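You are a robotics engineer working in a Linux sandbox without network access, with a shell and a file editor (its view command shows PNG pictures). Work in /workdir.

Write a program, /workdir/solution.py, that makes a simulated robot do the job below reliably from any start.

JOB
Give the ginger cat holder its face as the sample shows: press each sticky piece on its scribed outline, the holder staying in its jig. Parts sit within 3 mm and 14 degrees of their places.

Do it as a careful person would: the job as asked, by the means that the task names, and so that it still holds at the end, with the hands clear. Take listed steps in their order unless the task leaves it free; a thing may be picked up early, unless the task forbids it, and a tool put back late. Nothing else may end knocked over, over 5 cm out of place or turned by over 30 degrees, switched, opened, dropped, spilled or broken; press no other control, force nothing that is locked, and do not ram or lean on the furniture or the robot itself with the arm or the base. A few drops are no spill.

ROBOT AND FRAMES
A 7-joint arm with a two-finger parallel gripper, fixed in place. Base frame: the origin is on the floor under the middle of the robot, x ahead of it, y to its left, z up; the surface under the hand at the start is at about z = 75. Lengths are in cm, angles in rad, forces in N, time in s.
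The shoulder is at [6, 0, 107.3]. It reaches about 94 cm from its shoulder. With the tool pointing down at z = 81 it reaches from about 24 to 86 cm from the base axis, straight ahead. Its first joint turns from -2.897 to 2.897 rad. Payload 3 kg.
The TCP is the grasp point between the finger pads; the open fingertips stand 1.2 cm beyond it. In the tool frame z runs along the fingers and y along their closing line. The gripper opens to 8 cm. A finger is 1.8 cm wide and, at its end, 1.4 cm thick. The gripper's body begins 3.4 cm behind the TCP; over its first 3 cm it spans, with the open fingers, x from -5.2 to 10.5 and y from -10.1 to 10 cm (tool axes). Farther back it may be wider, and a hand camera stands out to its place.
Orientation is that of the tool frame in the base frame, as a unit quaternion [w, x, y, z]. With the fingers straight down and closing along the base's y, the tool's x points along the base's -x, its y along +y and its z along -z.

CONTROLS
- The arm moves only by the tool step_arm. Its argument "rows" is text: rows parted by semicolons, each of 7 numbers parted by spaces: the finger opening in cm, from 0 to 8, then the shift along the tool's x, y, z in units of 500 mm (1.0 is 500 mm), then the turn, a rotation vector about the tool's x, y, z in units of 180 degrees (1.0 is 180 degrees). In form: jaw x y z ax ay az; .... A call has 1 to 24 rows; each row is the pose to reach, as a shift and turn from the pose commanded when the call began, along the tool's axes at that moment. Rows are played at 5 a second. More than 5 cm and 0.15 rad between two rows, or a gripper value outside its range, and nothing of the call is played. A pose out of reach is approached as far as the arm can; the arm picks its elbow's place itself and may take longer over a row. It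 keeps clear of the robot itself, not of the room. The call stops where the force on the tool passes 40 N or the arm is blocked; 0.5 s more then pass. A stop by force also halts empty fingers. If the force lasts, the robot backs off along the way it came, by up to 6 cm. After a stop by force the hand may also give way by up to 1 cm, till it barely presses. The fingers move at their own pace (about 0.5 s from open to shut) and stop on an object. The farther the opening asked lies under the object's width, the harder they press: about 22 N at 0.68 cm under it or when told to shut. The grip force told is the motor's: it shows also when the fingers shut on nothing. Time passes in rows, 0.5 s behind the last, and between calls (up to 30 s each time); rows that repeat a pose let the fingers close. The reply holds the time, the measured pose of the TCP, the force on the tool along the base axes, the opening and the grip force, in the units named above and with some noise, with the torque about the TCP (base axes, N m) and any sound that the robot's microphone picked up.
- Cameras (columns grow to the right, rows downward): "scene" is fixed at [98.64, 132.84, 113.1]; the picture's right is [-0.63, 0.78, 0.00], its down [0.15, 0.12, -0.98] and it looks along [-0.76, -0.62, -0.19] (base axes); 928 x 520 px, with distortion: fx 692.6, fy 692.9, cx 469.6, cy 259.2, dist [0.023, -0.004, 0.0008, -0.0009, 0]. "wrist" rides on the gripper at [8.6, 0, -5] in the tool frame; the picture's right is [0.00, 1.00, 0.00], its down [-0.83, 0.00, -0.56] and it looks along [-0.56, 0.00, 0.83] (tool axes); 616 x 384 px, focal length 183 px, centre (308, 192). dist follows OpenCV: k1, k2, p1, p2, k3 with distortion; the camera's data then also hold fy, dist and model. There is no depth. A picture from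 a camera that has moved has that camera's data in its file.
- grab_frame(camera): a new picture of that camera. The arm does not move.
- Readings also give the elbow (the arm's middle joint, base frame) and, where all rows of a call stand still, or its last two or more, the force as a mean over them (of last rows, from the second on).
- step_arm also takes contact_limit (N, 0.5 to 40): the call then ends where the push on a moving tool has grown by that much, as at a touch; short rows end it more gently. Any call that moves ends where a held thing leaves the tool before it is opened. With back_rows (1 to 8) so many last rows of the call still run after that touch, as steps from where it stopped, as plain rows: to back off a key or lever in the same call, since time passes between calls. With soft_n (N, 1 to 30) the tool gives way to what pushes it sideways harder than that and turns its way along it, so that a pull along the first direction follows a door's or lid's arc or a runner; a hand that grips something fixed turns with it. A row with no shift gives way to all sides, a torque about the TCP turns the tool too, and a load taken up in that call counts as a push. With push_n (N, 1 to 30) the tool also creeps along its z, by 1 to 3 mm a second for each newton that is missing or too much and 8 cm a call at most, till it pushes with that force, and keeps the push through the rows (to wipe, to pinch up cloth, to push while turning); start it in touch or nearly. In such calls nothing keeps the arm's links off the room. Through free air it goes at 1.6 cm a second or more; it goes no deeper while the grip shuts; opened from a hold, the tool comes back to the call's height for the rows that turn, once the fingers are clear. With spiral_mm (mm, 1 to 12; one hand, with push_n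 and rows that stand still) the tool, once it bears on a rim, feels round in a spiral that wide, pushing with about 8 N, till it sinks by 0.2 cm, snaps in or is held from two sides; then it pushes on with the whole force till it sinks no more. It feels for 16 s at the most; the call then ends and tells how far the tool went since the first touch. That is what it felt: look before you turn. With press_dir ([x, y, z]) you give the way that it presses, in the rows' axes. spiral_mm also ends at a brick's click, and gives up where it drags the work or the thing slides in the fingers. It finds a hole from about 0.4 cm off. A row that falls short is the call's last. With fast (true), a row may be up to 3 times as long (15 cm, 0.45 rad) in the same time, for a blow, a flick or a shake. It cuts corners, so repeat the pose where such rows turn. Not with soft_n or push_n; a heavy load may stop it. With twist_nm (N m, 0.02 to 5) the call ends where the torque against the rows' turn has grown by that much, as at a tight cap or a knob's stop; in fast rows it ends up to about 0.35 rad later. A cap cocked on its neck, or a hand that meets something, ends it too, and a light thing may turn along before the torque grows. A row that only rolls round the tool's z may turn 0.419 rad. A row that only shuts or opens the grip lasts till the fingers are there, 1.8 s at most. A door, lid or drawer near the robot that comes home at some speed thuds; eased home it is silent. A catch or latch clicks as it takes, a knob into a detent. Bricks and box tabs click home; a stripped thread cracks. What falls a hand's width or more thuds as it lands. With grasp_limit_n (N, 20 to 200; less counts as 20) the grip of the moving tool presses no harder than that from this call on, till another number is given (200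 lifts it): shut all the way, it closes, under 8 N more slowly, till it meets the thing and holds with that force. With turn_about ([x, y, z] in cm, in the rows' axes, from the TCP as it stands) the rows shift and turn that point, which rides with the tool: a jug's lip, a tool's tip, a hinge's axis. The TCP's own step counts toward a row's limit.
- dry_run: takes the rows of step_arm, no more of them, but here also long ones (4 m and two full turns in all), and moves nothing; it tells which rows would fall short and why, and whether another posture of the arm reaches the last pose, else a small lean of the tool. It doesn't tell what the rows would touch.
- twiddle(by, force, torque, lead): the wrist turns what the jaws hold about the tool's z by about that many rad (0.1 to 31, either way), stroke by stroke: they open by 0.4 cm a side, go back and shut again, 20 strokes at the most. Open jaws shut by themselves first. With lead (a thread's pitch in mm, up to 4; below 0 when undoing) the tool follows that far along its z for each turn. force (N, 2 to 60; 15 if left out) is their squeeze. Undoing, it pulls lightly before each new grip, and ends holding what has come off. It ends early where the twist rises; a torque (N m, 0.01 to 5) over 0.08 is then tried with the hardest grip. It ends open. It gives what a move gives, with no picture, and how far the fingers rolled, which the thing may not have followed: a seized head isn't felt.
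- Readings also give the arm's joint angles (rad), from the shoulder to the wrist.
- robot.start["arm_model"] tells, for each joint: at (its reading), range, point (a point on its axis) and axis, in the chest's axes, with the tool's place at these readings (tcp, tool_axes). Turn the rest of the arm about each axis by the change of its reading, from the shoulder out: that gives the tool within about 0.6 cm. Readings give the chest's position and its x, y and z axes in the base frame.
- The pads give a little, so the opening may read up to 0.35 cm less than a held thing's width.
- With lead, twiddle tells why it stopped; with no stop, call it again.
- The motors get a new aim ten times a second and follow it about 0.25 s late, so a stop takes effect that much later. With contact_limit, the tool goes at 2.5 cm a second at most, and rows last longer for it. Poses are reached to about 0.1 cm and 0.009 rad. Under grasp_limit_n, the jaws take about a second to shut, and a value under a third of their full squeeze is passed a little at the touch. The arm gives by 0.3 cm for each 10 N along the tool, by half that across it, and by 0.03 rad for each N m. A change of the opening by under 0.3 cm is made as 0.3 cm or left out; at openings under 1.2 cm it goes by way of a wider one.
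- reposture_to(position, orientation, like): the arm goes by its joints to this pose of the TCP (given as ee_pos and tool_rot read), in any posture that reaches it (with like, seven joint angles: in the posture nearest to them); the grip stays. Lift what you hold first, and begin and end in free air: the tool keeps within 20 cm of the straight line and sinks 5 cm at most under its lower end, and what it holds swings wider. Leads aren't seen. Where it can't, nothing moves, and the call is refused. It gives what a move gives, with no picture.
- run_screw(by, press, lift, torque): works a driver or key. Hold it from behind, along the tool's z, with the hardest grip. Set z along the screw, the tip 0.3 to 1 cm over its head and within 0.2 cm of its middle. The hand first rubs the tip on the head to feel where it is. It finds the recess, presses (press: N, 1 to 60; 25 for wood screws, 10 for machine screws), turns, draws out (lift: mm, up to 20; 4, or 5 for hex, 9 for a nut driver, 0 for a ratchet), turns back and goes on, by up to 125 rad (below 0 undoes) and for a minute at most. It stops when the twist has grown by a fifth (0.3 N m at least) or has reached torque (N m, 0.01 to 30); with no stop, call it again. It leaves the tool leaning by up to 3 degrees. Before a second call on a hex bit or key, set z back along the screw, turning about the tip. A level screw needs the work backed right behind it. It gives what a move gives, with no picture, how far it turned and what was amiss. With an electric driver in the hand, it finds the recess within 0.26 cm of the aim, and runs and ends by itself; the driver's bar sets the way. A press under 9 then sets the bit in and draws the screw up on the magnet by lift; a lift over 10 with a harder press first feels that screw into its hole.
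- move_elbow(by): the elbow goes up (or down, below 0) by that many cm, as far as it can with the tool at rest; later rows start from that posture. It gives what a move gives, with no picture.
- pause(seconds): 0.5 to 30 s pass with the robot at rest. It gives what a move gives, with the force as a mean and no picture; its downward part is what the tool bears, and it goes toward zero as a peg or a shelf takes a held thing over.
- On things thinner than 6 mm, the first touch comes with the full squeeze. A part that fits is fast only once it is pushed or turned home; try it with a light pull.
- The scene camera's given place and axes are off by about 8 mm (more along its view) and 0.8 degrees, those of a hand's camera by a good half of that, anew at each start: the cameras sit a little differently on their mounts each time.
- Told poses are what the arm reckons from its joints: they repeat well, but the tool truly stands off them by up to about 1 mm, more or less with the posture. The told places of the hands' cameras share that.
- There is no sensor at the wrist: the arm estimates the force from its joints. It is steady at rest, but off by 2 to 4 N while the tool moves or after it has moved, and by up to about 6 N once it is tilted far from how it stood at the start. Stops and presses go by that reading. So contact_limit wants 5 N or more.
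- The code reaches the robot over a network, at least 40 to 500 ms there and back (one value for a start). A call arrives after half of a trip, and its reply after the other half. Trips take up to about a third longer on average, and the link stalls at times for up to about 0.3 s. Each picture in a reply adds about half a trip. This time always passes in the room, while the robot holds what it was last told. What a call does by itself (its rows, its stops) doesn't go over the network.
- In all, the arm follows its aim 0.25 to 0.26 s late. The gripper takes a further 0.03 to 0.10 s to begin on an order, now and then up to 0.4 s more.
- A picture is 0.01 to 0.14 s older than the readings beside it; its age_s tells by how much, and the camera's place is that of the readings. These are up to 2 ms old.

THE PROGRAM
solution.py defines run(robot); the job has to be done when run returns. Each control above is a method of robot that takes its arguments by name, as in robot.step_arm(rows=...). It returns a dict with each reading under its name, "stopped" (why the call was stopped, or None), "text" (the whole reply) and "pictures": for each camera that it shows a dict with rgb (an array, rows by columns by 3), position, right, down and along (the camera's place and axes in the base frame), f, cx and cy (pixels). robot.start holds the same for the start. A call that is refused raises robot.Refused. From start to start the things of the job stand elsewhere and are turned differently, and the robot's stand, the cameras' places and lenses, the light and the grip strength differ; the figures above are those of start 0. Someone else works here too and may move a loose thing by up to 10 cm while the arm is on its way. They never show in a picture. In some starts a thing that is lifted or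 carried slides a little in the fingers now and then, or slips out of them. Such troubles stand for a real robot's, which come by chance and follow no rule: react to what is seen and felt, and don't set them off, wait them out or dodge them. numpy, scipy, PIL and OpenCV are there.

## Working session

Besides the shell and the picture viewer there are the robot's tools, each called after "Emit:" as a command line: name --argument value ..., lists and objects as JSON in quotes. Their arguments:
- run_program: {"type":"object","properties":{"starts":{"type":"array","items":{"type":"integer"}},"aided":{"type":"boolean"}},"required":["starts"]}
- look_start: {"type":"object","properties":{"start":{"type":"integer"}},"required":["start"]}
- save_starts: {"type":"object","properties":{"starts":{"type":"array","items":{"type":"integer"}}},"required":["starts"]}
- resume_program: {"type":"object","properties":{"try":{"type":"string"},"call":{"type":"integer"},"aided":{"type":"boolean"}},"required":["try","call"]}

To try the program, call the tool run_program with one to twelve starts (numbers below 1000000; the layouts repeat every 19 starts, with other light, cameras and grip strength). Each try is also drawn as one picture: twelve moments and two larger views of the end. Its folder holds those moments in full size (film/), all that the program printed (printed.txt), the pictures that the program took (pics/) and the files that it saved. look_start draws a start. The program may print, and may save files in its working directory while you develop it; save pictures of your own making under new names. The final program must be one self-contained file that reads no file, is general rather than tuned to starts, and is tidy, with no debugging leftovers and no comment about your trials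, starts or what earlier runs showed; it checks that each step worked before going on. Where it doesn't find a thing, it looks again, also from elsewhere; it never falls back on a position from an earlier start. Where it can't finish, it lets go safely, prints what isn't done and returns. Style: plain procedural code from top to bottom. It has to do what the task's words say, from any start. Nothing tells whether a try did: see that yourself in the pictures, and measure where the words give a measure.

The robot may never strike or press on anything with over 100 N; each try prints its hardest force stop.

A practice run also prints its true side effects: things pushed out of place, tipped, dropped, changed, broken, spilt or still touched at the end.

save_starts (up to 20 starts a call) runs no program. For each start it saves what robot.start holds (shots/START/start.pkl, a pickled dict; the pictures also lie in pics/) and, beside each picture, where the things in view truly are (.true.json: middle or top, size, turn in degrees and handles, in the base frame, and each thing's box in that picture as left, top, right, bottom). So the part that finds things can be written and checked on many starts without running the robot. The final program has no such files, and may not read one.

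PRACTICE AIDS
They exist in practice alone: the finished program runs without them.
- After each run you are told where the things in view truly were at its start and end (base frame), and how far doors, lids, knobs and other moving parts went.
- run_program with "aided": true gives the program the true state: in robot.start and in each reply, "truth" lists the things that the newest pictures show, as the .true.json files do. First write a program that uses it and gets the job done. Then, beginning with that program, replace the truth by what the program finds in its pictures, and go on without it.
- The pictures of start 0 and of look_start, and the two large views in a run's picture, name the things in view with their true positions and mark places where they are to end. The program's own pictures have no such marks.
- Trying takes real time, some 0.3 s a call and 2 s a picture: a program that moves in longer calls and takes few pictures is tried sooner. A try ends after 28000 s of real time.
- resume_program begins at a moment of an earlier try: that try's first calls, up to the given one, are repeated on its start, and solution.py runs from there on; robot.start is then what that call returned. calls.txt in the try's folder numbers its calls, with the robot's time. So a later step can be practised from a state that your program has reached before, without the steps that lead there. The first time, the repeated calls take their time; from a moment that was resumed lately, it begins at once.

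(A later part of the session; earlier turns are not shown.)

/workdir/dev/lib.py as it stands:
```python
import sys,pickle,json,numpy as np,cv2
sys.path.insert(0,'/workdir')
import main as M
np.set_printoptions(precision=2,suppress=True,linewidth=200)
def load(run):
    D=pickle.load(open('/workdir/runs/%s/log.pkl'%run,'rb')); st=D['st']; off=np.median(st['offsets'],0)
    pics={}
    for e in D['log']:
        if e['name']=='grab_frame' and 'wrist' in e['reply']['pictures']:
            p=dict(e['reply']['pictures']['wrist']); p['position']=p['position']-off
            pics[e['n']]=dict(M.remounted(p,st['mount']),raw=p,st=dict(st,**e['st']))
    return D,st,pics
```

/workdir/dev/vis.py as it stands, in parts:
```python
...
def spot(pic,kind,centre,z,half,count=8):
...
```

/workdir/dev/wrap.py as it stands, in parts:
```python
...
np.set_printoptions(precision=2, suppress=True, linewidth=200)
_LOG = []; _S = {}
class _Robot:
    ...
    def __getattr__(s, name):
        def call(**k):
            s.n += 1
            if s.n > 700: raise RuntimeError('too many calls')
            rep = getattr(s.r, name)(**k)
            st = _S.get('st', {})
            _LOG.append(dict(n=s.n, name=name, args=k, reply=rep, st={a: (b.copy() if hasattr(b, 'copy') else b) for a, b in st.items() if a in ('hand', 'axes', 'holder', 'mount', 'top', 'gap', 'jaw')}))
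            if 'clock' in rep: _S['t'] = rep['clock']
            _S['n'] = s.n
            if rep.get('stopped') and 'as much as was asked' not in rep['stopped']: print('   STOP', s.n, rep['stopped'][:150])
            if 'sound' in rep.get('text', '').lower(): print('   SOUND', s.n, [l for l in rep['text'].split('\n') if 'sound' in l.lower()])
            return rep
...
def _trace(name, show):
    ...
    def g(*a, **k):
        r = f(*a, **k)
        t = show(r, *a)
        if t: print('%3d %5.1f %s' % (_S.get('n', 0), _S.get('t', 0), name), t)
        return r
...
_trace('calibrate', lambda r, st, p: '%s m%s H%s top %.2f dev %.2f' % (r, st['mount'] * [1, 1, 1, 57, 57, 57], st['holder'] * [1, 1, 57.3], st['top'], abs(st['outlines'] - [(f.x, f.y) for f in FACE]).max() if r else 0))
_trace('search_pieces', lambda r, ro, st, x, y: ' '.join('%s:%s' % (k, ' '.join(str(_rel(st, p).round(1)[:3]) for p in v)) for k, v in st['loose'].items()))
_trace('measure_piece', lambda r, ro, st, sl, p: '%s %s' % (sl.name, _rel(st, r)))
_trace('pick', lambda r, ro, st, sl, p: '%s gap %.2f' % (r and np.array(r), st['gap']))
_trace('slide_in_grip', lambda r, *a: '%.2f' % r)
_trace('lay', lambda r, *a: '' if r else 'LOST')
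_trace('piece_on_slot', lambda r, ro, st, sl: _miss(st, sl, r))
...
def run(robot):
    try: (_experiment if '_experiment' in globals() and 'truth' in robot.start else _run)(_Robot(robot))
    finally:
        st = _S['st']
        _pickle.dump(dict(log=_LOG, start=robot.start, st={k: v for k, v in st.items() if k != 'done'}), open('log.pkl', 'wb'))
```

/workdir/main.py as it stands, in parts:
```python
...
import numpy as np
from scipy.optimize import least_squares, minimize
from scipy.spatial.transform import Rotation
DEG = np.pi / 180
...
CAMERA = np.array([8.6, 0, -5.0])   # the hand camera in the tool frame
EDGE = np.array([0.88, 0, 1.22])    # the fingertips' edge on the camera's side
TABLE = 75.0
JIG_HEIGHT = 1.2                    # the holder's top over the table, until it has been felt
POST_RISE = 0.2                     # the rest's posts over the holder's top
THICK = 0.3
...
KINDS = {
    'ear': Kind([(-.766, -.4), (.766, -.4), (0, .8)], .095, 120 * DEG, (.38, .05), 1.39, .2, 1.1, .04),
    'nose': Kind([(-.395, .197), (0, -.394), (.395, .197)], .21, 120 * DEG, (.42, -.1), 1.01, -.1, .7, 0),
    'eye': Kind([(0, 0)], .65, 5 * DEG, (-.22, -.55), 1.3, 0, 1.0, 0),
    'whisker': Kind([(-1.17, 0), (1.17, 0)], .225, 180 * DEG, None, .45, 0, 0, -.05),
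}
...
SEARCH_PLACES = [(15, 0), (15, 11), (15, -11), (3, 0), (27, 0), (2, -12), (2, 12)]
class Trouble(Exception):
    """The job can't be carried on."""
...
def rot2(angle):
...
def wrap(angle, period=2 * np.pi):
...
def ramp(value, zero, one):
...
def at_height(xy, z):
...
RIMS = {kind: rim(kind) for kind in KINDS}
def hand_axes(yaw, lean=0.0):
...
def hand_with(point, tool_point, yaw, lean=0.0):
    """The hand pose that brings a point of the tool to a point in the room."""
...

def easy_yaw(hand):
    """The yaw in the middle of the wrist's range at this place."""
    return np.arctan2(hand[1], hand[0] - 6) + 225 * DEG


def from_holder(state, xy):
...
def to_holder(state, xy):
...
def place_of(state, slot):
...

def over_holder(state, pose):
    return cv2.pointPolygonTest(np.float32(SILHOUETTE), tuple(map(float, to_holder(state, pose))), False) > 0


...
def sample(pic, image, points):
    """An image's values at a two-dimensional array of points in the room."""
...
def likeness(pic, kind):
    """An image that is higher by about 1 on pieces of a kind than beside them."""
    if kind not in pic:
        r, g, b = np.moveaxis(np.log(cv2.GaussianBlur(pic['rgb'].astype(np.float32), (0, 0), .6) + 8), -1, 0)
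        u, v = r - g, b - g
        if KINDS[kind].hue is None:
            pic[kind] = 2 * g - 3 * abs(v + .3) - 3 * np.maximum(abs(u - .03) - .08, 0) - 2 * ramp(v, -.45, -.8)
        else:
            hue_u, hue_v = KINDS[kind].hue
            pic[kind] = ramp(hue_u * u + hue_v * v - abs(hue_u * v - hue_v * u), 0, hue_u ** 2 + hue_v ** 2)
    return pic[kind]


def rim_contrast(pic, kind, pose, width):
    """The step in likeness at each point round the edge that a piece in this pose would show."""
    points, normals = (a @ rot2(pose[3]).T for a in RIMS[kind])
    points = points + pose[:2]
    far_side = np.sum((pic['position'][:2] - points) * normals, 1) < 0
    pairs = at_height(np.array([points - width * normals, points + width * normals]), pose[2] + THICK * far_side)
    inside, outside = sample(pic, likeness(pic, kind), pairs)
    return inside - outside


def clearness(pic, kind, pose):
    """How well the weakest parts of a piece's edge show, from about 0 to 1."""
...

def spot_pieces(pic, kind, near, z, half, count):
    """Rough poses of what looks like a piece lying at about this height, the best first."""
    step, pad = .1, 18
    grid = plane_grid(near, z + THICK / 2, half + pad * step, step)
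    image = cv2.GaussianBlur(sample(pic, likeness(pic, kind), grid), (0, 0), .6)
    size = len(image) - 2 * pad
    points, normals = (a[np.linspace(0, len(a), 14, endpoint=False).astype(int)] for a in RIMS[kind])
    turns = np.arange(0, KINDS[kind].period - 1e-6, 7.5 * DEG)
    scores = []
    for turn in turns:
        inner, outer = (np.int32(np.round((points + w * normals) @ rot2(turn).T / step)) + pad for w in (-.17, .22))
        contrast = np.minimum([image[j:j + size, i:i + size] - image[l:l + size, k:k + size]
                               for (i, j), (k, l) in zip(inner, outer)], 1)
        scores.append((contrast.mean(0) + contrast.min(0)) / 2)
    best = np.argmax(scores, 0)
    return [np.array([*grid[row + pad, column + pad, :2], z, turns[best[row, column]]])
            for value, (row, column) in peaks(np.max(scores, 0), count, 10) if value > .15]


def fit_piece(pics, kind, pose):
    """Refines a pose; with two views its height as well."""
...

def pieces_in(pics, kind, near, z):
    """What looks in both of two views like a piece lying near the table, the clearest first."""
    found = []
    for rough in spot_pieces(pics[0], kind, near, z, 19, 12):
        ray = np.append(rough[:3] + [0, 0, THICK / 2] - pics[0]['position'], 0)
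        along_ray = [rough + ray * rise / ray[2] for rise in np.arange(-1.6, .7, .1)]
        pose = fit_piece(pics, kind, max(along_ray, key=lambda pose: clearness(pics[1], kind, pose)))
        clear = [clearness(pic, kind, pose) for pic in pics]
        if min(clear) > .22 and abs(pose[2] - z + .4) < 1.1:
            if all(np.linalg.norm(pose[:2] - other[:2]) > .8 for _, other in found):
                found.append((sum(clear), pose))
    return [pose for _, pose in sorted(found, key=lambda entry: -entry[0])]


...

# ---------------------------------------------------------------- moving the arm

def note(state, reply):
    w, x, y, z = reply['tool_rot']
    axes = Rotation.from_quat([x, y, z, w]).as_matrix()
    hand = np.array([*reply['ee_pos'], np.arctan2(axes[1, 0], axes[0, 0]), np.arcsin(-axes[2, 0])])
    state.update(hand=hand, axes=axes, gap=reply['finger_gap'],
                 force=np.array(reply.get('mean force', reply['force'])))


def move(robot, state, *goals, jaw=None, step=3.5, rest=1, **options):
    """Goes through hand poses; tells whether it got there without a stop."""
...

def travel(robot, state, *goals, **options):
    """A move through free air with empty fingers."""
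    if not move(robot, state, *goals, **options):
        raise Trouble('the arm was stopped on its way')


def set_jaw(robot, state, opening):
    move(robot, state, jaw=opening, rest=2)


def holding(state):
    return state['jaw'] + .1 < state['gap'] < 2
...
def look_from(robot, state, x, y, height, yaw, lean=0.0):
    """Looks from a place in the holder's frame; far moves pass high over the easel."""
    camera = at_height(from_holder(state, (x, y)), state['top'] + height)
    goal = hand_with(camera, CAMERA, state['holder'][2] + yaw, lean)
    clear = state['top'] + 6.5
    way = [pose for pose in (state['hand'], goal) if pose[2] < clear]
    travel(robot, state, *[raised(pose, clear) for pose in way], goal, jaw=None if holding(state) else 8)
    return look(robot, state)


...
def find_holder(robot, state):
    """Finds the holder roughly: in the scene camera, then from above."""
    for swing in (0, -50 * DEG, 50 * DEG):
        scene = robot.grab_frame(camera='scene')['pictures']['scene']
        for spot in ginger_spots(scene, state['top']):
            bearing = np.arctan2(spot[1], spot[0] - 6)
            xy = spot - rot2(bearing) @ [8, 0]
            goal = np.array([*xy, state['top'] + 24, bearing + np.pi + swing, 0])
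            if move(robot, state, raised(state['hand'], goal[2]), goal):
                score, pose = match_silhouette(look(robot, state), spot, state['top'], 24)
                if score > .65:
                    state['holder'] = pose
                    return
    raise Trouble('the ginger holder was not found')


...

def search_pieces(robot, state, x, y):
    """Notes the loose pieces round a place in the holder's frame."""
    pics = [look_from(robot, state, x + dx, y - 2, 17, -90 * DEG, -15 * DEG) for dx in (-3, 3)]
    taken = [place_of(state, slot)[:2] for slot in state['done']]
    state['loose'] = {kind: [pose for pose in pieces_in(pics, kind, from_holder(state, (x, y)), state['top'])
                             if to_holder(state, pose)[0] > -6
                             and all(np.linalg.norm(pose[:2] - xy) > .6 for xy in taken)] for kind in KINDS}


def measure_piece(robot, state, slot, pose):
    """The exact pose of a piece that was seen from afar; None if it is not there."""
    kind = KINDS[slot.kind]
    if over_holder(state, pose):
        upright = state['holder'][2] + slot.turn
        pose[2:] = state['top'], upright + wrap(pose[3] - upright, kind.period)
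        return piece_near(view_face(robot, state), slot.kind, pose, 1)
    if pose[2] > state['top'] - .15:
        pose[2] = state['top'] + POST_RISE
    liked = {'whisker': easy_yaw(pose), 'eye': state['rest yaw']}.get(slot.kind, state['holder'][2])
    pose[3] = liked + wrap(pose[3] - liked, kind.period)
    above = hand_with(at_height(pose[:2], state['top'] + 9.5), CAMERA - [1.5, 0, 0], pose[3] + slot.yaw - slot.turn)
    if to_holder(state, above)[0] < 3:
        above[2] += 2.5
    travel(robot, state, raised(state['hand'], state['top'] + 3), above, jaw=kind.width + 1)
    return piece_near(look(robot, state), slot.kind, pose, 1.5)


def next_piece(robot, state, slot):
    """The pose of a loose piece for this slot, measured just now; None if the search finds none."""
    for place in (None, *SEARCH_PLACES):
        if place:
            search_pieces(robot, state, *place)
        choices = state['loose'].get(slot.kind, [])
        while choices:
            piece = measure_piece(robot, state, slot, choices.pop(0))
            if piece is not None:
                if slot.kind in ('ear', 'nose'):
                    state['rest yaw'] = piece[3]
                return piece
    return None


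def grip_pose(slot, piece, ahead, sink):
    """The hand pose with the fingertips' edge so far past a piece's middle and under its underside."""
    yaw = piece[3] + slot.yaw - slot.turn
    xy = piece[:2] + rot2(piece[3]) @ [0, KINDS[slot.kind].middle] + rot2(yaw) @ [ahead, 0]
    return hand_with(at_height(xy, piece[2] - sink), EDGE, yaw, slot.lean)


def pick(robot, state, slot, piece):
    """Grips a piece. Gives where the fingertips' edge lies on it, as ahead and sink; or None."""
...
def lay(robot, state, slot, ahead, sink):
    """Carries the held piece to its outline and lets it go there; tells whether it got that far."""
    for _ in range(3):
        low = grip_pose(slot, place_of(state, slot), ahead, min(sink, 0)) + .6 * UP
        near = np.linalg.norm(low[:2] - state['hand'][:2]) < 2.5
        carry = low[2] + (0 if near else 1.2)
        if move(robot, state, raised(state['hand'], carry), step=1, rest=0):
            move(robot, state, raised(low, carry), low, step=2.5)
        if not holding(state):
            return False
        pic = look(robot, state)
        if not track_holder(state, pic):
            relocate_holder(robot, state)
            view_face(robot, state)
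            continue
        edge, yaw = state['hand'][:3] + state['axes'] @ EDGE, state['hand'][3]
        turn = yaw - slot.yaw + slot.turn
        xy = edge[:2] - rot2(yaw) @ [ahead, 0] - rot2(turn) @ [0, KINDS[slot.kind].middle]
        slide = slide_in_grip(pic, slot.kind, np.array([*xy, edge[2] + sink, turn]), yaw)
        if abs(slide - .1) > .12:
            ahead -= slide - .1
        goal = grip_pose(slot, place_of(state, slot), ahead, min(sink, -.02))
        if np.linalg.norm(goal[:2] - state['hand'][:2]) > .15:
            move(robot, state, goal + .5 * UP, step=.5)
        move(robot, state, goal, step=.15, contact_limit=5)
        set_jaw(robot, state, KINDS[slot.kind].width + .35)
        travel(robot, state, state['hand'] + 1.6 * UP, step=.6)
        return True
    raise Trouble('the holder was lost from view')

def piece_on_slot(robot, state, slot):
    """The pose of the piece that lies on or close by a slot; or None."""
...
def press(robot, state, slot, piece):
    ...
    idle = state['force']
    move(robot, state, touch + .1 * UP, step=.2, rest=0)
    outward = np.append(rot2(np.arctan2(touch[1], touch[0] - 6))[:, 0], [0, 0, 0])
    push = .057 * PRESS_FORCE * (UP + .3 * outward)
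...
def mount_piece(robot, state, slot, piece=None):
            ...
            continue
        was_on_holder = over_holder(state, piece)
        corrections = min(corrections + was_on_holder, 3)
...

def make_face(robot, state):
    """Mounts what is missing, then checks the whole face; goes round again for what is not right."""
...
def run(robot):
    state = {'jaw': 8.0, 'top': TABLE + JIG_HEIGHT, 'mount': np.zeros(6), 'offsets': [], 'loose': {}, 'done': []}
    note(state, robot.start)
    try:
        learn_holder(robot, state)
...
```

View /tmp/a.png

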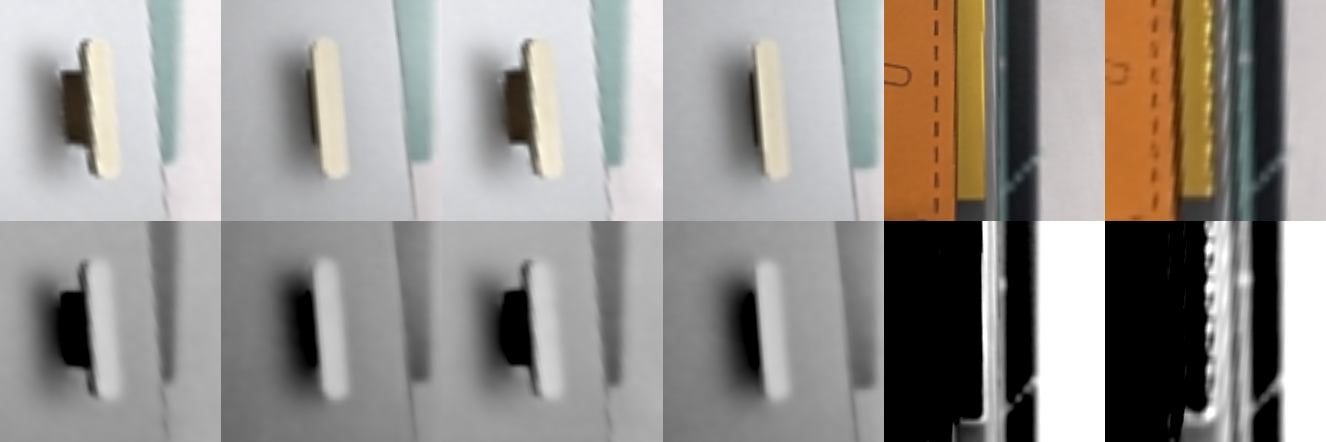

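```bash
cd /workdir; cat > dev/t9.py <<'E'
from lib import *
import time
def clear2(pic,kind,pose):
    points, normals = (a @ M.rot2(pose[3]).T for a in M.RIMS[kind])
    points = points + pose[:2]
    far_side = np.sum((pic['position'][:2] - points) * normals, 1) < 0
    pairs = np.array([M.at_height(points - .2 * normals, pose[2] + M.THICK), M.at_height(points + .2 * normals, pose[2] + M.THICK * far_side)])
    inside, outside = M.sample(pic, M.likeness(pic, kind), pairs)
    c=np.minimum(np.minimum(inside,np.median(inside))-outside,1)
    c=np.convolve(np.r_[c[-2:],c,c[:2]],np.ones(5)/5,'valid')
    return np.sort(c)[:len(c)//16].mean()
for run,ns in (('014_start0',[(21,23),(185,187)]),('014_start5',[(21,23),(33,35)]),('013_start4',[(21,23)]),('011_start2',[(21,23)]),('010_start1',[(21,23)]),('012_start4',[(21,23)])):
    D,st,P=load(run)
    for a,b in ns:
        pics=[P[a],P[b]]; s=pics[0]['st']; z=st['top']; print(run,a)
        for kind in M.KINDS:
            out=[]
            for rough in M.spot_pieces(pics[0], kind, M.from_holder(s,(15,0)), z, 19, 24):
                ray = np.append(rough[:3] + [0, 0, .15] - pics[0]['position'], 0)
                along_ray = [rough + ray * rise / ray[2] for rise in np.arange(-1.6, .7, .1)]
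                pose = M.fit_piece(pics, kind, max(along_ray, key=lambda pose: M.clearness(pics[1], kind, pose)))
                c1=[M.clearness(p,kind,pose) for p in pics]; c2=[clear2(p,kind,pose) for p in pics]
                if max(min(c1),min(c2))>.08: out.append('(%.1f %.1f %.1f | %.2f %.2f | %.2f %.2f)'%(*M.to_holder(s,pose),pose[2],*c1,*c2))
            print('  ',kind,' '.join(out))
E
cd dev; python t9.py
```

```text
014_start0 21
   ear (13.5 4.4 76.6 | 0.44 0.41 | 0.58 0.47) (18.2 4.0 76.7 | 0.45 0.40 | 0.48 0.47)
   nose (15.7 9.2 76.4 | 0.52 0.64 | 0.68 0.83)
   eye (12.1 9.4 76.4 | 0.63 0.63 | 0.78 0.75) (19.3 8.7 76.4 | 0.58 0.63 | 0.72 0.77)
   whisker (11.3 -0.7 76.5 | 1.00 1.00 | 1.00 1.00) (6.0 0.3 75.7 | 0.59 0.42 | 0.21 -1.82) (14.8 -1.0 76.5 | 0.61 1.00 | 0.63 1.00) (6.0 -1.5 75.8 | 0.62 0.11 | 0.20 -2.29) (6.0 -2.1 75.8 | 0.31 0.21 | 0.04 -1.40) (21.9 -1.6 76.8 | 0.23 0.44 | 0.29 0.46) (18.4 -1.3 76.7 | 0.26 0.85 | 0.31 0.89) (23.5 -11.6 74.6 | 0.28 0.54 | 0.20 0.30) (4.4 7.3 74.6 | 0.11 0.02 | 0.31 0.25) (27.1 5.5 75.3 | 0.41 0.23 | 0.13 0.10) (22.2 -11.6 74.6 | 0.15 0.45 | 0.29 0.40) (20.6 -11.6 74.5 | 0.07 0.28 | 0.44 0.53) (27.1 6.6 75.3 | 0.37 0.22 | 0.14 0.07) (16.5 11.8 75.1 | 0.33 0.19 | 0.16 -0.04) (27.1 1.8 75.4 | 0.41 0.17 | -0.00 0.00) (27.1 3.0 75.4 | 0.41 0.22 | 0.09 0.06) (27.0 8.5 75.4 | 0.38 0.23 | 0.10 -0.01)
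014_start0 185
   ear (3.7 2.7 76.2 | 0.56 0.69 | 0.51 0.59) (-4.4 2.8 76.0 | 0.75 0.69 | 0.73 0.78)
   nose (-0.3 -1.2 76.1 | 0.68 0.73 | 0.72 0.84)
   eye (1.5 0.8 76.1 | 0.92 0.92 | 0.99 0.99) (-2.2 0.8 76.1 | 0.87 0.85 | 0.98 0.95)
   whisker (2.6 -2.8 76.3 | 1.00 1.00 | 1.00 1.00) (-3.1 -2.7 76.2 | 1.00 1.00 | 1.00 1.00) (-4.1 -1.1 75.4 | 1.00 0.80 | 1.00 0.84) (5.8 0.4 75.7 | 0.61 0.14 | 0.23 -2.24) (4.2 7.3 74.5 | 0.19 0.03 | 0.39 0.36) (21.8 -1.7 76.7 | 0.19 0.39 | 0.23 0.42) (27.1 5.9 75.2 | 0.36 0.18 | 0.11 0.04) (22.1 -10.4 76.7 | -0.01 -0.00 | 0.10 0.51) (27.1 2.8 75.3 | 0.38 0.21 | 0.17 0.13) (27.1 7.5 75.2 | 0.41 0.19 | 0.12 0.01) (27.1 1.8 75.3 | 0.41 0.17 | 0.15 0.05) (27.1 -0.5 75.4 | 0.10 0.11 | -1.11 -1.25) (5.0 -6.9 74.9 | 0.15 0.10 | 0.06 0.03) (21.0 -10.5 76.6 | -0.01 -0.01 | 0.27 0.51) (20.1 -10.4 76.7 | -0.02 -0.02 | 0.16 0.45) (-2.5 -2.7 76.7 | 1.00 1.00 | 1.00 1.00) (27.0 9.0 75.3 | 0.34 0.19 | 0.07 -0.02) (27.1 3.8 75.3 | 0.39 0.21 | 0.06 0.08) (2.6 -2.8 76.3 | 1.00 1.00 | 1.00 1.00)
014_start5 21
   ear (13.8 4.9 76.6 | 0.46 0.48 | 0.54 0.51) (18.5 4.3 76.6 | 0.56 0.52 | 0.63 0.62)
   nose (16.2 9.6 76.4 | 0.59 0.55 | 0.74 0.69)
   eye (12.6 9.9 76.5 | 0.69 0.60 | 0.82 0.74) (19.7 9.0 76.5 | 0.64 0.70 | 0.75 0.83)
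   whisker (11.4 -0.2 76.5 | 1.00 1.00 | 1.00 1.00) (15.0 -0.6 76.5 | 0.66 1.00 | 0.67 1.00) (5.9 -1.7 75.7 | 0.66 0.24 | -0.10 -2.66) (18.5 -1.0 76.7 | 0.33 0.88 | 0.37 0.93) (22.0 -1.5 76.8 | 0.25 0.50 | 0.33 0.51) (27.1 2.4 75.4 | 0.42 0.23 | 0.15 0.05) (4.3 7.3 74.6 | 0.14 0.03 | 0.31 0.32) (5.9 -1.6 75.7 | 0.66 0.20 | -0.09 -2.62) (27.1 0.2 75.4 | 0.44 0.34 | -0.22 -0.16) (27.2 5.5 75.3 | 0.48 0.24 | 0.23 0.04) (27.1 8.9 75.4 | 0.40 0.24 | 0.11 0.05) (27.2 4.4 75.2 | 0.37 0.21 | 0.23 0.03) (27.1 1.3 75.4 | 0.42 0.32 | 0.01 0.20) (27.1 7.4 75.3 | 0.43 0.26 | 0.20 0.08) (20.1 12.0 75.1 | 0.30 0.35 | 0.13 0.11)
014_start5 33
   ear (3.9 3.3 76.2 | 0.50 0.52 | 0.70 0.57) (13.8 4.9 76.6 | 0.44 0.43 | 0.52 0.43)
   nose (16.2 9.7 76.3 | 0.58 0.49 | 0.80 0.63)
   eye (12.6 9.9 76.4 | 0.68 0.59 | 0.80 0.74) (19.8 9.1 76.4 | 0.62 0.68 | 0.74 0.80)
   whisker (11.4 -0.1 76.4 | 1.00 1.00 | 1.00 1.00) (15.0 -0.6 76.5 | 0.66 1.00 | 0.69 1.00) (5.6 -0.6 74.9 | 0.57 -0.26 | 0.14 0.40) (22.1 -1.4 76.7 | 0.24 0.48 | 0.32 0.52) (18.5 -1.0 76.6 | 0.33 0.86 | 0.38 0.92) (27.2 4.8 75.3 | 0.41 0.23 | 0.08 0.05) (27.2 2.5 75.3 | 0.42 0.18 | 0.07 0.11) (4.4 7.2 74.8 | 0.07 -0.02 | 0.10 0.13) (27.1 0.8 75.4 | 0.46 0.33 | -0.12 0.24) (27.2 4.0 75.2 | 0.40 0.20 | 0.17 0.11) (27.1 7.9 75.3 | 0.39 0.24 | 0.10 -0.02)
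013_start4 21
   ear (13.4 4.4 76.6 | 0.57 0.42 | 0.70 0.55) (18.1 4.3 76.6 | 0.53 0.50 | 0.66 0.62)
   nose (15.4 9.4 76.2 | 0.46 0.46 | 0.56 0.62)
   eye (11.8 9.4 76.4 | 0.60 0.59 | 0.72 0.72) (18.9 9.1 76.4 | 0.63 0.62 | 0.74 0.77)
   whisker (11.4 -0.8 76.4 | 0.92 1.00 | 0.98 1.00) (5.7 -0.3 75.0 | 0.64 -0.47 | 0.27 0.17) (15.0 -0.9 76.5 | 0.59 1.00 | 0.59 1.00) (6.0 -1.2 75.8 | 0.49 0.23 | 0.12 -1.95) (20.2 11.7 75.4 | 0.29 0.38 | 0.20 0.20) (22.2 -1.1 76.6 | 0.17 0.33 | 0.19 0.36) (4.3 7.2 74.6 | 0.13 0.00 | 0.28 0.26) (6.0 -1.6 75.8 | 0.74 0.33 | 0.40 -1.67) (18.6 -1.0 76.5 | 0.26 0.84 | 0.29 0.85) (27.2 4.5 75.1 | 0.31 0.19 | 0.04 0.05) (27.2 6.0 75.2 | 0.39 0.21 | 0.11 0.04) (27.1 7.5 75.2 | 0.34 0.24 | 0.06 0.07) (27.2 2.4 75.2 | 0.34 0.17 | 0.05 0.07) (21.4 10.7 76.5 | 0.24 0.16 | 0.13 0.00)
011_start2 21
   ear (18.9 3.6 76.5 | 0.39 0.43 | 0.49 0.56) (14.1 4.0 76.6 | 0.43 0.35 | 0.52 0.33)
   nose (16.3 8.8 76.2 | 0.43 0.57 | 0.57 0.68)
   eye (12.7 8.9 76.5 | 0.64 0.58 | 0.76 0.73) (19.9 8.4 76.4 | 0.60 0.63 | 0.69 0.73)
   whisker (11.8 -1.1 76.4 | 1.00 1.00 | 1.00 1.00) (6.0 -1.6 75.7 | 0.56 0.39 | 0.14 -1.45) (6.0 0.2 75.8 | 0.54 0.44 | 0.20 -1.50) (15.4 -1.4 76.5 | 0.60 1.00 | 0.63 1.00) (27.2 2.5 75.2 | 0.38 0.20 | 0.25 0.11) (22.5 -2.1 76.6 | 0.15 0.39 | 0.23 0.40) (6.0 0.2 75.7 | 0.55 0.42 | 0.21 -1.53) (19.0 -1.7 76.6 | 0.27 0.86 | 0.30 0.94) (27.2 5.5 75.2 | 0.41 0.25 | 0.15 0.12) (27.2 4.1 75.2 | 0.42 0.26 | 0.07 0.13) (4.5 7.1 74.9 | 0.12 0.09 | 0.28 0.46) (27.1 7.4 75.2 | 0.43 0.24 | 0.10 0.07) (27.1 8.7 75.2 | 0.44 0.27 | 0.07 0.05) (27.2 1.0 75.2 | 0.41 0.15 | -0.17 0.09) (6.0 -1.5 75.7 | 0.50 0.40 | 0.10 -1.45) (27.1 8.6 75.2 | 0.41 0.28 | 0.10 0.03) (27.1 9.5 75.2 | 0.36 0.26 | 0.11 0.13)Traceback (most recent call last):
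  File "/workdir/dev/t9.py", line 15, in <module>
    pics=[P[a],P[b]]; s=pics[0]['st']; z=st['top']; print(run,a)
          ~^^^
KeyError: 21
```

```bash
cd /workdir; python - <<'E'
s=open('main.py').read()
old=s[s.index("def rim_contrast"):s.index("def spot_pieces")]
new='''def rim_contrast(pic, kind, pose, width, on_top=False):
    """The step in likeness at each point round the edge that a piece in this pose would show."""
    points, normals = (a @ rot2(pose[3]).T for a in RIMS[kind])
    points = points + pose[:2]
    far_side = np.sum((pic['position'][:2] - points) * normals, 1) < 0
    pairs = np.array([at_height(points - width * normals, pose[2] + THICK * (far_side | on_top)),
                      at_height(points + width * normals, pose[2] + THICK * far_side)])
    inside, outside = sample(pic, likeness(pic, kind), pairs)
    return (np.minimum(inside, np.median(inside)) if on_top else inside) - outside


def clearness(pic, kind, pose):
    """How well the weakest parts of a piece's edge show, from about 0 to 1."""
    contrast = uniform_filter1d(np.minimum(rim_contrast(pic, kind, pose, .2, True), 1), 5, mode='wrap')
    return np.sort(contrast)[:len(contrast) // 16].mean()


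'''
s=s.replace(old,new).replace("from scipy.optimize import","from scipy.ndimage import uniform_filter1d\nfrom scipy.optimize import")
s=s.replace("pic[kind] = 2 * g - 3 * abs(v + .3) - 3 * np.maximum(abs(u - .03) - .08, 0) - 2 * ramp(v, -.45, -.8)",
 "pic[kind] = 2 * g - 2 * ramp(v, -.24, .1) - 3 * ramp(v, -.35, -.8) - 3 * np.maximum(abs(u - .03) - .08, 0)")
open('main.py','w').write(s)
E
cat > dev/t9.py <<'E'
from lib import *
import time
for run in sys.argv[1:]:
    D,st,P=load(run); ks=sorted(P)
    pairs=[(a,b) for a,b in zip(ks,ks[1:]) if abs(P[a]['st']['hand'][4]+.26)<.03 and abs(P[b]['st']['hand'][4]+.26)<.03 and b==a+2]
    for a,b in pairs:
        pics=[P[a],P[b]]; s=pics[0]['st']; z=st['top']; print(run,a)
        for kind in ['whisker']:
            out=[]; t=time.time()
            for i,rough in enumerate(M.spot_pieces(pics[0], kind, M.from_holder(s,(15,0)), z, 19, 24)):
                ray = np.append(rough[:3] + [0, 0, .15] - pics[0]['position'], 0)
                along_ray = [rough + ray * rise / ray[2] for rise in np.arange(-1.6, .7, .1)]
                pose = M.fit_piece(pics, kind, max(along_ray, key=lambda pose: M.clearness(pics[1], kind, pose)))
                c1=[M.clearness(p,kind,pose) for p in pics]
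                col=M.sample(pics[1],pics[1]['rgb'],M.at_height((np.linspace(-1,1,9)[:,None]*[1,0]@M.rot2(pose[3]).T+pose[:2])[None],pose[2]+.3))[0].mean(0)
                if min(c1)>.15: out.append('%d(%.1f %.1f %.1f | %.2f %.2f | %d %.2f %.2f)'%(i,*M.to_holder(s,pose),pose[2],*c1,col[1],np.log(col[0]/col[1]),np.log(col[2]/col[1])))
            print('  ',' '.join(out),'%.1fs'%(time.time()-t))
E
cd dev; python t9.py 014_start0 014_start5 013_start4 011_start2 010_start1
```

```text
014_start0 21
   0(11.3 -0.7 76.5 | 1.00 1.00 | 206 0.04 -0.12) 1(14.8 -1.0 76.5 | 0.96 1.00 | 207 0.04 -0.12) 4(18.4 -1.3 76.7 | 0.64 1.00 | 211 0.04 -0.12) 6(21.9 -1.6 76.8 | 0.53 0.80 | 218 0.04 -0.11) 11(23.6 -11.6 74.6 | 0.17 0.17 | 219 0.03 0.01) 14(4.4 7.3 74.6 | 0.28 0.20 | 118 -0.07 -0.04) 16(22.1 -11.6 74.6 | 0.28 0.37 | 219 0.03 0.01) 18(20.5 -11.6 74.6 | 0.43 0.50 | 220 0.02 0.00) 1.0s
014_start0 185
   0(2.6 -2.8 76.3 | 1.00 1.00 | 200 0.04 -0.12) 1(-2.6 -2.7 76.6 | 1.00 1.00 | 195 0.05 -0.12) 2(-3.0 -1.1 76.7 | 1.00 1.00 | 189 0.06 -0.12) 5(21.8 -1.7 76.7 | 0.50 0.76 | 208 0.04 -0.11) 10(4.3 7.3 74.5 | 0.34 0.32 | 123 -0.07 -0.04) 23(-2.9 -1.1 76.7 | 1.00 1.00 | 189 0.06 -0.12) 1.1s
014_start5 21
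   0(11.4 -0.2 76.5 | 1.00 1.00 | 203 0.03 -0.16) 1(15.0 -0.6 76.5 | 1.00 1.00 | 204 0.03 -0.16) 2(22.0 -1.4 76.7 | 0.64 0.88 | 210 0.03 -0.15) 3(18.5 -1.0 76.6 | 0.73 1.00 | 206 0.03 -0.16) 5(5.6 0.4 74.8 | 0.35 0.39 | 76 0.03 -0.09) 7(5.6 0.4 74.8 | 0.34 0.41 | 76 0.03 -0.09) 14(4.3 7.3 74.6 | 0.19 0.27 | 120 -0.08 -0.08) 1.1s
014_start5 33
   0(15.0 -0.6 76.4 | 1.00 1.00 | 218 0.03 -0.16) 1(11.4 -0.1 76.5 | 1.00 1.00 | 216 0.04 -0.16) 2(22.1 -1.4 76.7 | 0.61 0.87 | 226 0.03 -0.16) 3(18.5 -1.0 76.6 | 0.76 1.00 | 222 0.03 -0.16) 5(5.6 -0.9 74.8 | 0.40 0.27 | 77 0.03 -0.10) 14(5.6 0.4 74.8 | 0.18 0.26 | 79 0.02 -0.08) 1.2s
013_start4 21
   0(11.4 -0.8 76.4 | 1.00 1.00 | 223 0.01 -0.13) 1(15.0 -0.9 76.4 | 0.94 1.00 | 226 0.01 -0.13) 2(-0.5 3.3 75.3 | 0.33 0.60 | 82 0.20 -0.61) 4(22.2 -1.1 76.6 | 0.42 0.67 | 229 0.00 -0.12) 5(18.6 -1.0 76.5 | 0.62 1.00 | 226 0.01 -0.13) 11(19.7 11.1 76.1 | 0.26 0.22 | 223 -0.06 -0.01) 14(4.3 7.2 74.6 | 0.23 0.17 | 134 -0.10 -0.04) 1.1s
011_start2 21
   0(11.8 -1.1 76.5 | 1.00 1.00 | 167 0.06 -0.09) 1(15.4 -1.4 76.5 | 0.98 1.00 | 170 0.05 -0.10) 5(22.5 -2.1 76.6 | 0.48 0.71 | 172 0.06 -0.07) 6(19.0 -1.8 76.6 | 0.61 1.00 | 173 0.05 -0.10) 21(4.4 7.2 74.7 | 0.26 0.39 | 86 -0.05 -0.03) 1.1s
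010_start1 30
   0(13.1 -2.1 76.5 | 1.00 1.00 | 230 0.06 -0.19) 1(16.7 -1.9 76.5 | 0.79 1.00 | 229 0.06 -0.19) 3(23.9 -1.5 76.7 | 0.46 0.68 | 243 0.04 -0.17) 4(20.3 -1.7 76.6 | 0.60 0.97 | 238 0.05 -0.18) 1.2s
```

```bash
cd /workdir; python - <<'E'
s=open('main.py').read()
def sub(a,b):
    global s
    assert s.count(a)==1,(s.count(a),a)
    s=s.replace(a,b)
def between(a,b,new):
    global s
    i=s.index(a); j=s.index(b,i); s=s[:i]+new+s[j:]
sub("TABLE = 75.0\n","WRIST = np.array([0, 0, -22.0])\nSHOULDER = np.array([6.0, 0])\nREACH = 78.0                        # from the shoulder to the wrist, seen from above\nTABLE = 75.0\n")
sub('''def easy_yaw(hand):
    """The yaw in the middle of the wrist's range at this place."""
    return np.arctan2(hand[1], hand[0] - 6) + 225 * DEG
''','''def bearing(place):
    return np.arctan2(place[1] - SHOULDER[1], place[0] - SHOULDER[0])


def easy_yaw(hand):
    """The yaw in the middle of the wrist's range at this place."""
    return bearing(hand) + 225 * DEG


def within_reach(hand):
    """A hand pose, drawn in towards the shoulder if need be."""
    out = (hand[:3] + hand_axes(*hand[3:]) @ WRIST)[:2] - SHOULDER
    return hand - np.append(out * max(0, 1 - REACH / np.linalg.norm(out)), [0, 0, 0])
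''')
sub('''            bearing = np.arctan2(spot[1], spot[0] - 6)
            xy = spot - rot2(bearing) @ [8, 0]
            goal = np.array([*xy, state['top'] + 24, bearing + np.pi + swing, 0])
''','''            xy = spot - rot2(bearing(spot)) @ [8, 0]
            goal = within_reach(np.array([*xy, state['top'] + 24, bearing(spot) + np.pi + swing, 0]))
''')
sub("rot2(np.arctan2(touch[1], touch[0] - 6))[:, 0]","rot2(bearing(touch))[:, 0]")
sub("    goal = hand_with(camera, CAMERA, state['holder'][2] + yaw, lean)\n","    goal = within_reach(hand_with(camera, CAMERA, state['holder'][2] + yaw, lean))\n")
sub('''def over_holder(state, pose):''','''def is_mounted(state, pose):
    return any(np.linalg.norm(pose[:2] - place_of(state, slot)[:2]) < .6 for slot in state['done'])


def over_holder(state, pose):''')
between("def pieces_in","# ---------------------------------------------------------------- moving the arm",'''def pieces_in(state, pics, kind, near, half):
    """The loose pieces that show in both of two views, the clearest first."""
    found = []
    for rough in spot_pieces(pics[0], kind, near, state['top'], half, 20):
        if is_mounted(state, rough) or to_holder(state, rough)[0] < -7:
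            continue
        ray = np.append(rough[:3] + [0, 0, THICK / 2] - pics[0]['position'], 0)
        along_ray = [rough + ray * rise / ray[2] for rise in np.arange(-1.6, .7, .1)]
        pose = fit_piece(pics, kind, max(along_ray, key=lambda pose: clearness(pics[1], kind, pose)))
        clear = [clearness(pic, kind, pose) for pic in pics]
        if min(clear) > .25 and sum(clear) > .7 and -1.5 < pose[2] - state['top'] < .9:
            if all(np.linalg.norm(pose[:2] - other[:2]) > .8 for _, other in found):
                found.append((sum(clear), pose))
    return [pose for _, pose in sorted(found, key=lambda entry: -entry[0])]


''')
sub("    state.update(hand=hand, axes=axes, gap=reply['finger_gap'],\n","    state.update(hand=hand, axes=axes, gap=reply['finger_gap'], stopped=reply.get('stopped'),\n")
between("def travel","def set_jaw",'''def travel(robot, state, *goals, **options):
    """A move through free air, as far as the arm reaches."""
    held = holding(state)
    move(robot, state, *goals, **options)
    if state['stopped'] and held and not holding(state):
        move(robot, state, goals[-1])
    if state['stopped']:
        raise Trouble('the arm was stopped on its way')


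''')
between("def search_pieces","def measure_piece",'''def search_pieces(robot, state, x, y, half=19):
    """The loose pieces of each kind round a place in the holder's frame."""
    pics = [look_from(robot, state, max(x, 3) + dx, y - 2, 17, -90 * DEG, -15 * DEG) for dx in (-3, 3)]
    return {kind: pieces_in(state, pics, kind, from_holder(state, (x, y)), half) for kind in KINDS}


''')
between("def next_piece","def grip_pose",'''def next_piece(robot, state, slot):
    """The pose of a loose piece for this slot, measured just now; None if the search finds none."""
    for place in (None, *SEARCH_PLACES):
        if place:
            state['loose'] = search_pieces(robot, state, *place)
        choices = state['loose'][slot.kind]
        while choices:
            rough = choices.pop(0)
            if sum(np.linalg.norm(rough[:2] - xy) < .7 for xy in state['missed']) > 1:
                continue
            piece = measure_piece(robot, state, slot, rough)
            if piece is not None and not is_mounted(state, piece):
                if slot.kind in ('ear', 'nose'):
                    state['rest yaw'] = piece[3]
                return piece
    return None


''')
between("        edge, yaw = state['hand'][:3] + state['axes'] @ EDGE, state['hand'][3]\n        turn","        goal = grip_pose(slot, place_of(state, slot), ahead, min(sink, -.02))","")
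between("        was_on_holder = over_holder(state, piece)","def make_face",'''        corrections = min(corrections + over_holder(state, piece), 3)
        grip = pick(robot, state, slot, piece)
        if grip is None:
            state['missed'].append(piece[:2])
            state['loose'][slot.kind].insert(0, piece)
            piece = None
            continue
        piece = piece_on_slot(robot, state, slot) if lay(robot, state, slot, *grip) else None
        if piece is None:
            lost_at = to_holder(state, state['let go at'])
            state['loose'][slot.kind][:0] = sorted(search_pieces(robot, state, *lost_at, 6)[slot.kind],
                                                   key=lambda pose: pose[2])
    return False


''')
sub('''        if not holding(state):
            return False
        pic = look''','''        state['let go at'] = state['hand']
        if not holding(state):
            return False
        pic = look''')
sub("""    state = {'jaw': 8.0, 'top': TABLE + JIG_HEIGHT, 'mount': np.zeros(6), 'offsets': [], 'loose': {}, 'done': []}
""","""    state = {'jaw': 8.0, 'top': TABLE + JIG_HEIGHT, 'mount': np.zeros(6), 'offsets': [],
             'loose': {kind: [] for kind in KINDS}, 'missed': [], 'done': []}
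""")
open('main.py','w').write(s)

w=open('dev/wrap.py').read()
w=w.replace("_trace('slide_in_grip', lambda r, *a: '%.2f' % r)\n","")
w=w.replace("for k, v in st['loose'].items()))","for k, v in r.items()))").replace("lambda r, ro, st, x, y:","lambda r, ro, st, x, y, *h:")
w=w.replace("        if t: print('%3d %5.1f %s' % (_S.get('n', 0), _S.get('t', 0), name), t)","        if t: _T.append('%3d %5.1f %s %s' % (_S.get('n', 0), _S.get('t', 0), name, t))")
w=w.replace("_LOG = []; _S = {}","_LOG = []; _S = {}; _T = []")
w=w.replace("print('   STOP', s.n, rep['stopped'][:150])","print('STOP', s.n, rep['stopped'][:60]); _T.append('STOP %d %s' % (s.n, rep['stopped'][:90]))")
w=w.replace("""        st = _S['st']
""","""        st = _S['st']
        open('trace.txt', 'w').write('\\n'.join(_T) + '\\n')
        print({k: sum((' %s ' % k) in t for t in _T) for k in ('calibrate', 'search_pieces', 'measure_piece', 'pick', 'lay', 'press', 'track_holder')})
""")
open('dev/wrap.py','w').write(w)
E
cat dev/wrap.py | tail -22; cat main.py dev/wrap.py > solution.py; python -m pyflakes main.py 2>&1 | head
```

```text
def note(st, rep):
    _S['st'] = st; _note(st, rep)
def _miss(st, sl, p):
    if p is None: return 'None'
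    e = p - place_of(st, sl)
    return '%s %.0f H%s' % (e[:2] @ rot2(st['holder'][2]), wrap(e[3]) / DEG, st['holder'] * [1, 1, 57.3])
_trace('calibrate', lambda r, st, p: '%s m%s H%s top %.2f dev %.2f' % (r, st['mount'] * [1, 1, 1, 57, 57, 57], st['holder'] * [1, 1, 57.3], st['top'], abs(st['outlines'] - [(f.x, f.y) for f in FACE]).max() if r else 0))
_trace('search_pieces', lambda r, ro, st, x, y, *h: ' '.join('%s:%s' % (k, ' '.join(str(_rel(st, p).round(1)[:3]) for p in v)) for k, v in r.items()))
_trace('measure_piece', lambda r, ro, st, sl, p: '%s %s' % (sl.name, _rel(st, r)))
_trace('pick', lambda r, ro, st, sl, p: '%s gap %.2f' % (r and np.array(r), st['gap']))
_trace('lay', lambda r, *a: '' if r else 'LOST')
_trace('piece_on_slot', lambda r, ro, st, sl: _miss(st, sl, r))
_trace('press', lambda r, ro, st, *a: '%s %s' % (st.get('pressed with'), '' if r else 'WEAK'))
_trace('track_holder', lambda r, *a: '' if r else 'FAILED')
_run = run
def run(robot):
    try: (_experiment if '_experiment' in globals() and 'truth' in robot.start else _run)(_Robot(robot))
    finally:
        st = _S['st']
        open('trace.txt', 'w').write('\n'.join(_T) + '\n')
        print({k: sum((' %s ' % k) in t for t in _T) for k in ('calibrate', 'search_pieces', 'measure_piece', 'pick', 'lay', 'press', 'track_holder')})
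        _pickle.dump(dict(log=_LOG, start=robot.start, st={k: v for k, v in st.items() if k != 'done'}), open('log.pkl', 'wb'))
python3.13: No module named pyflakes
```

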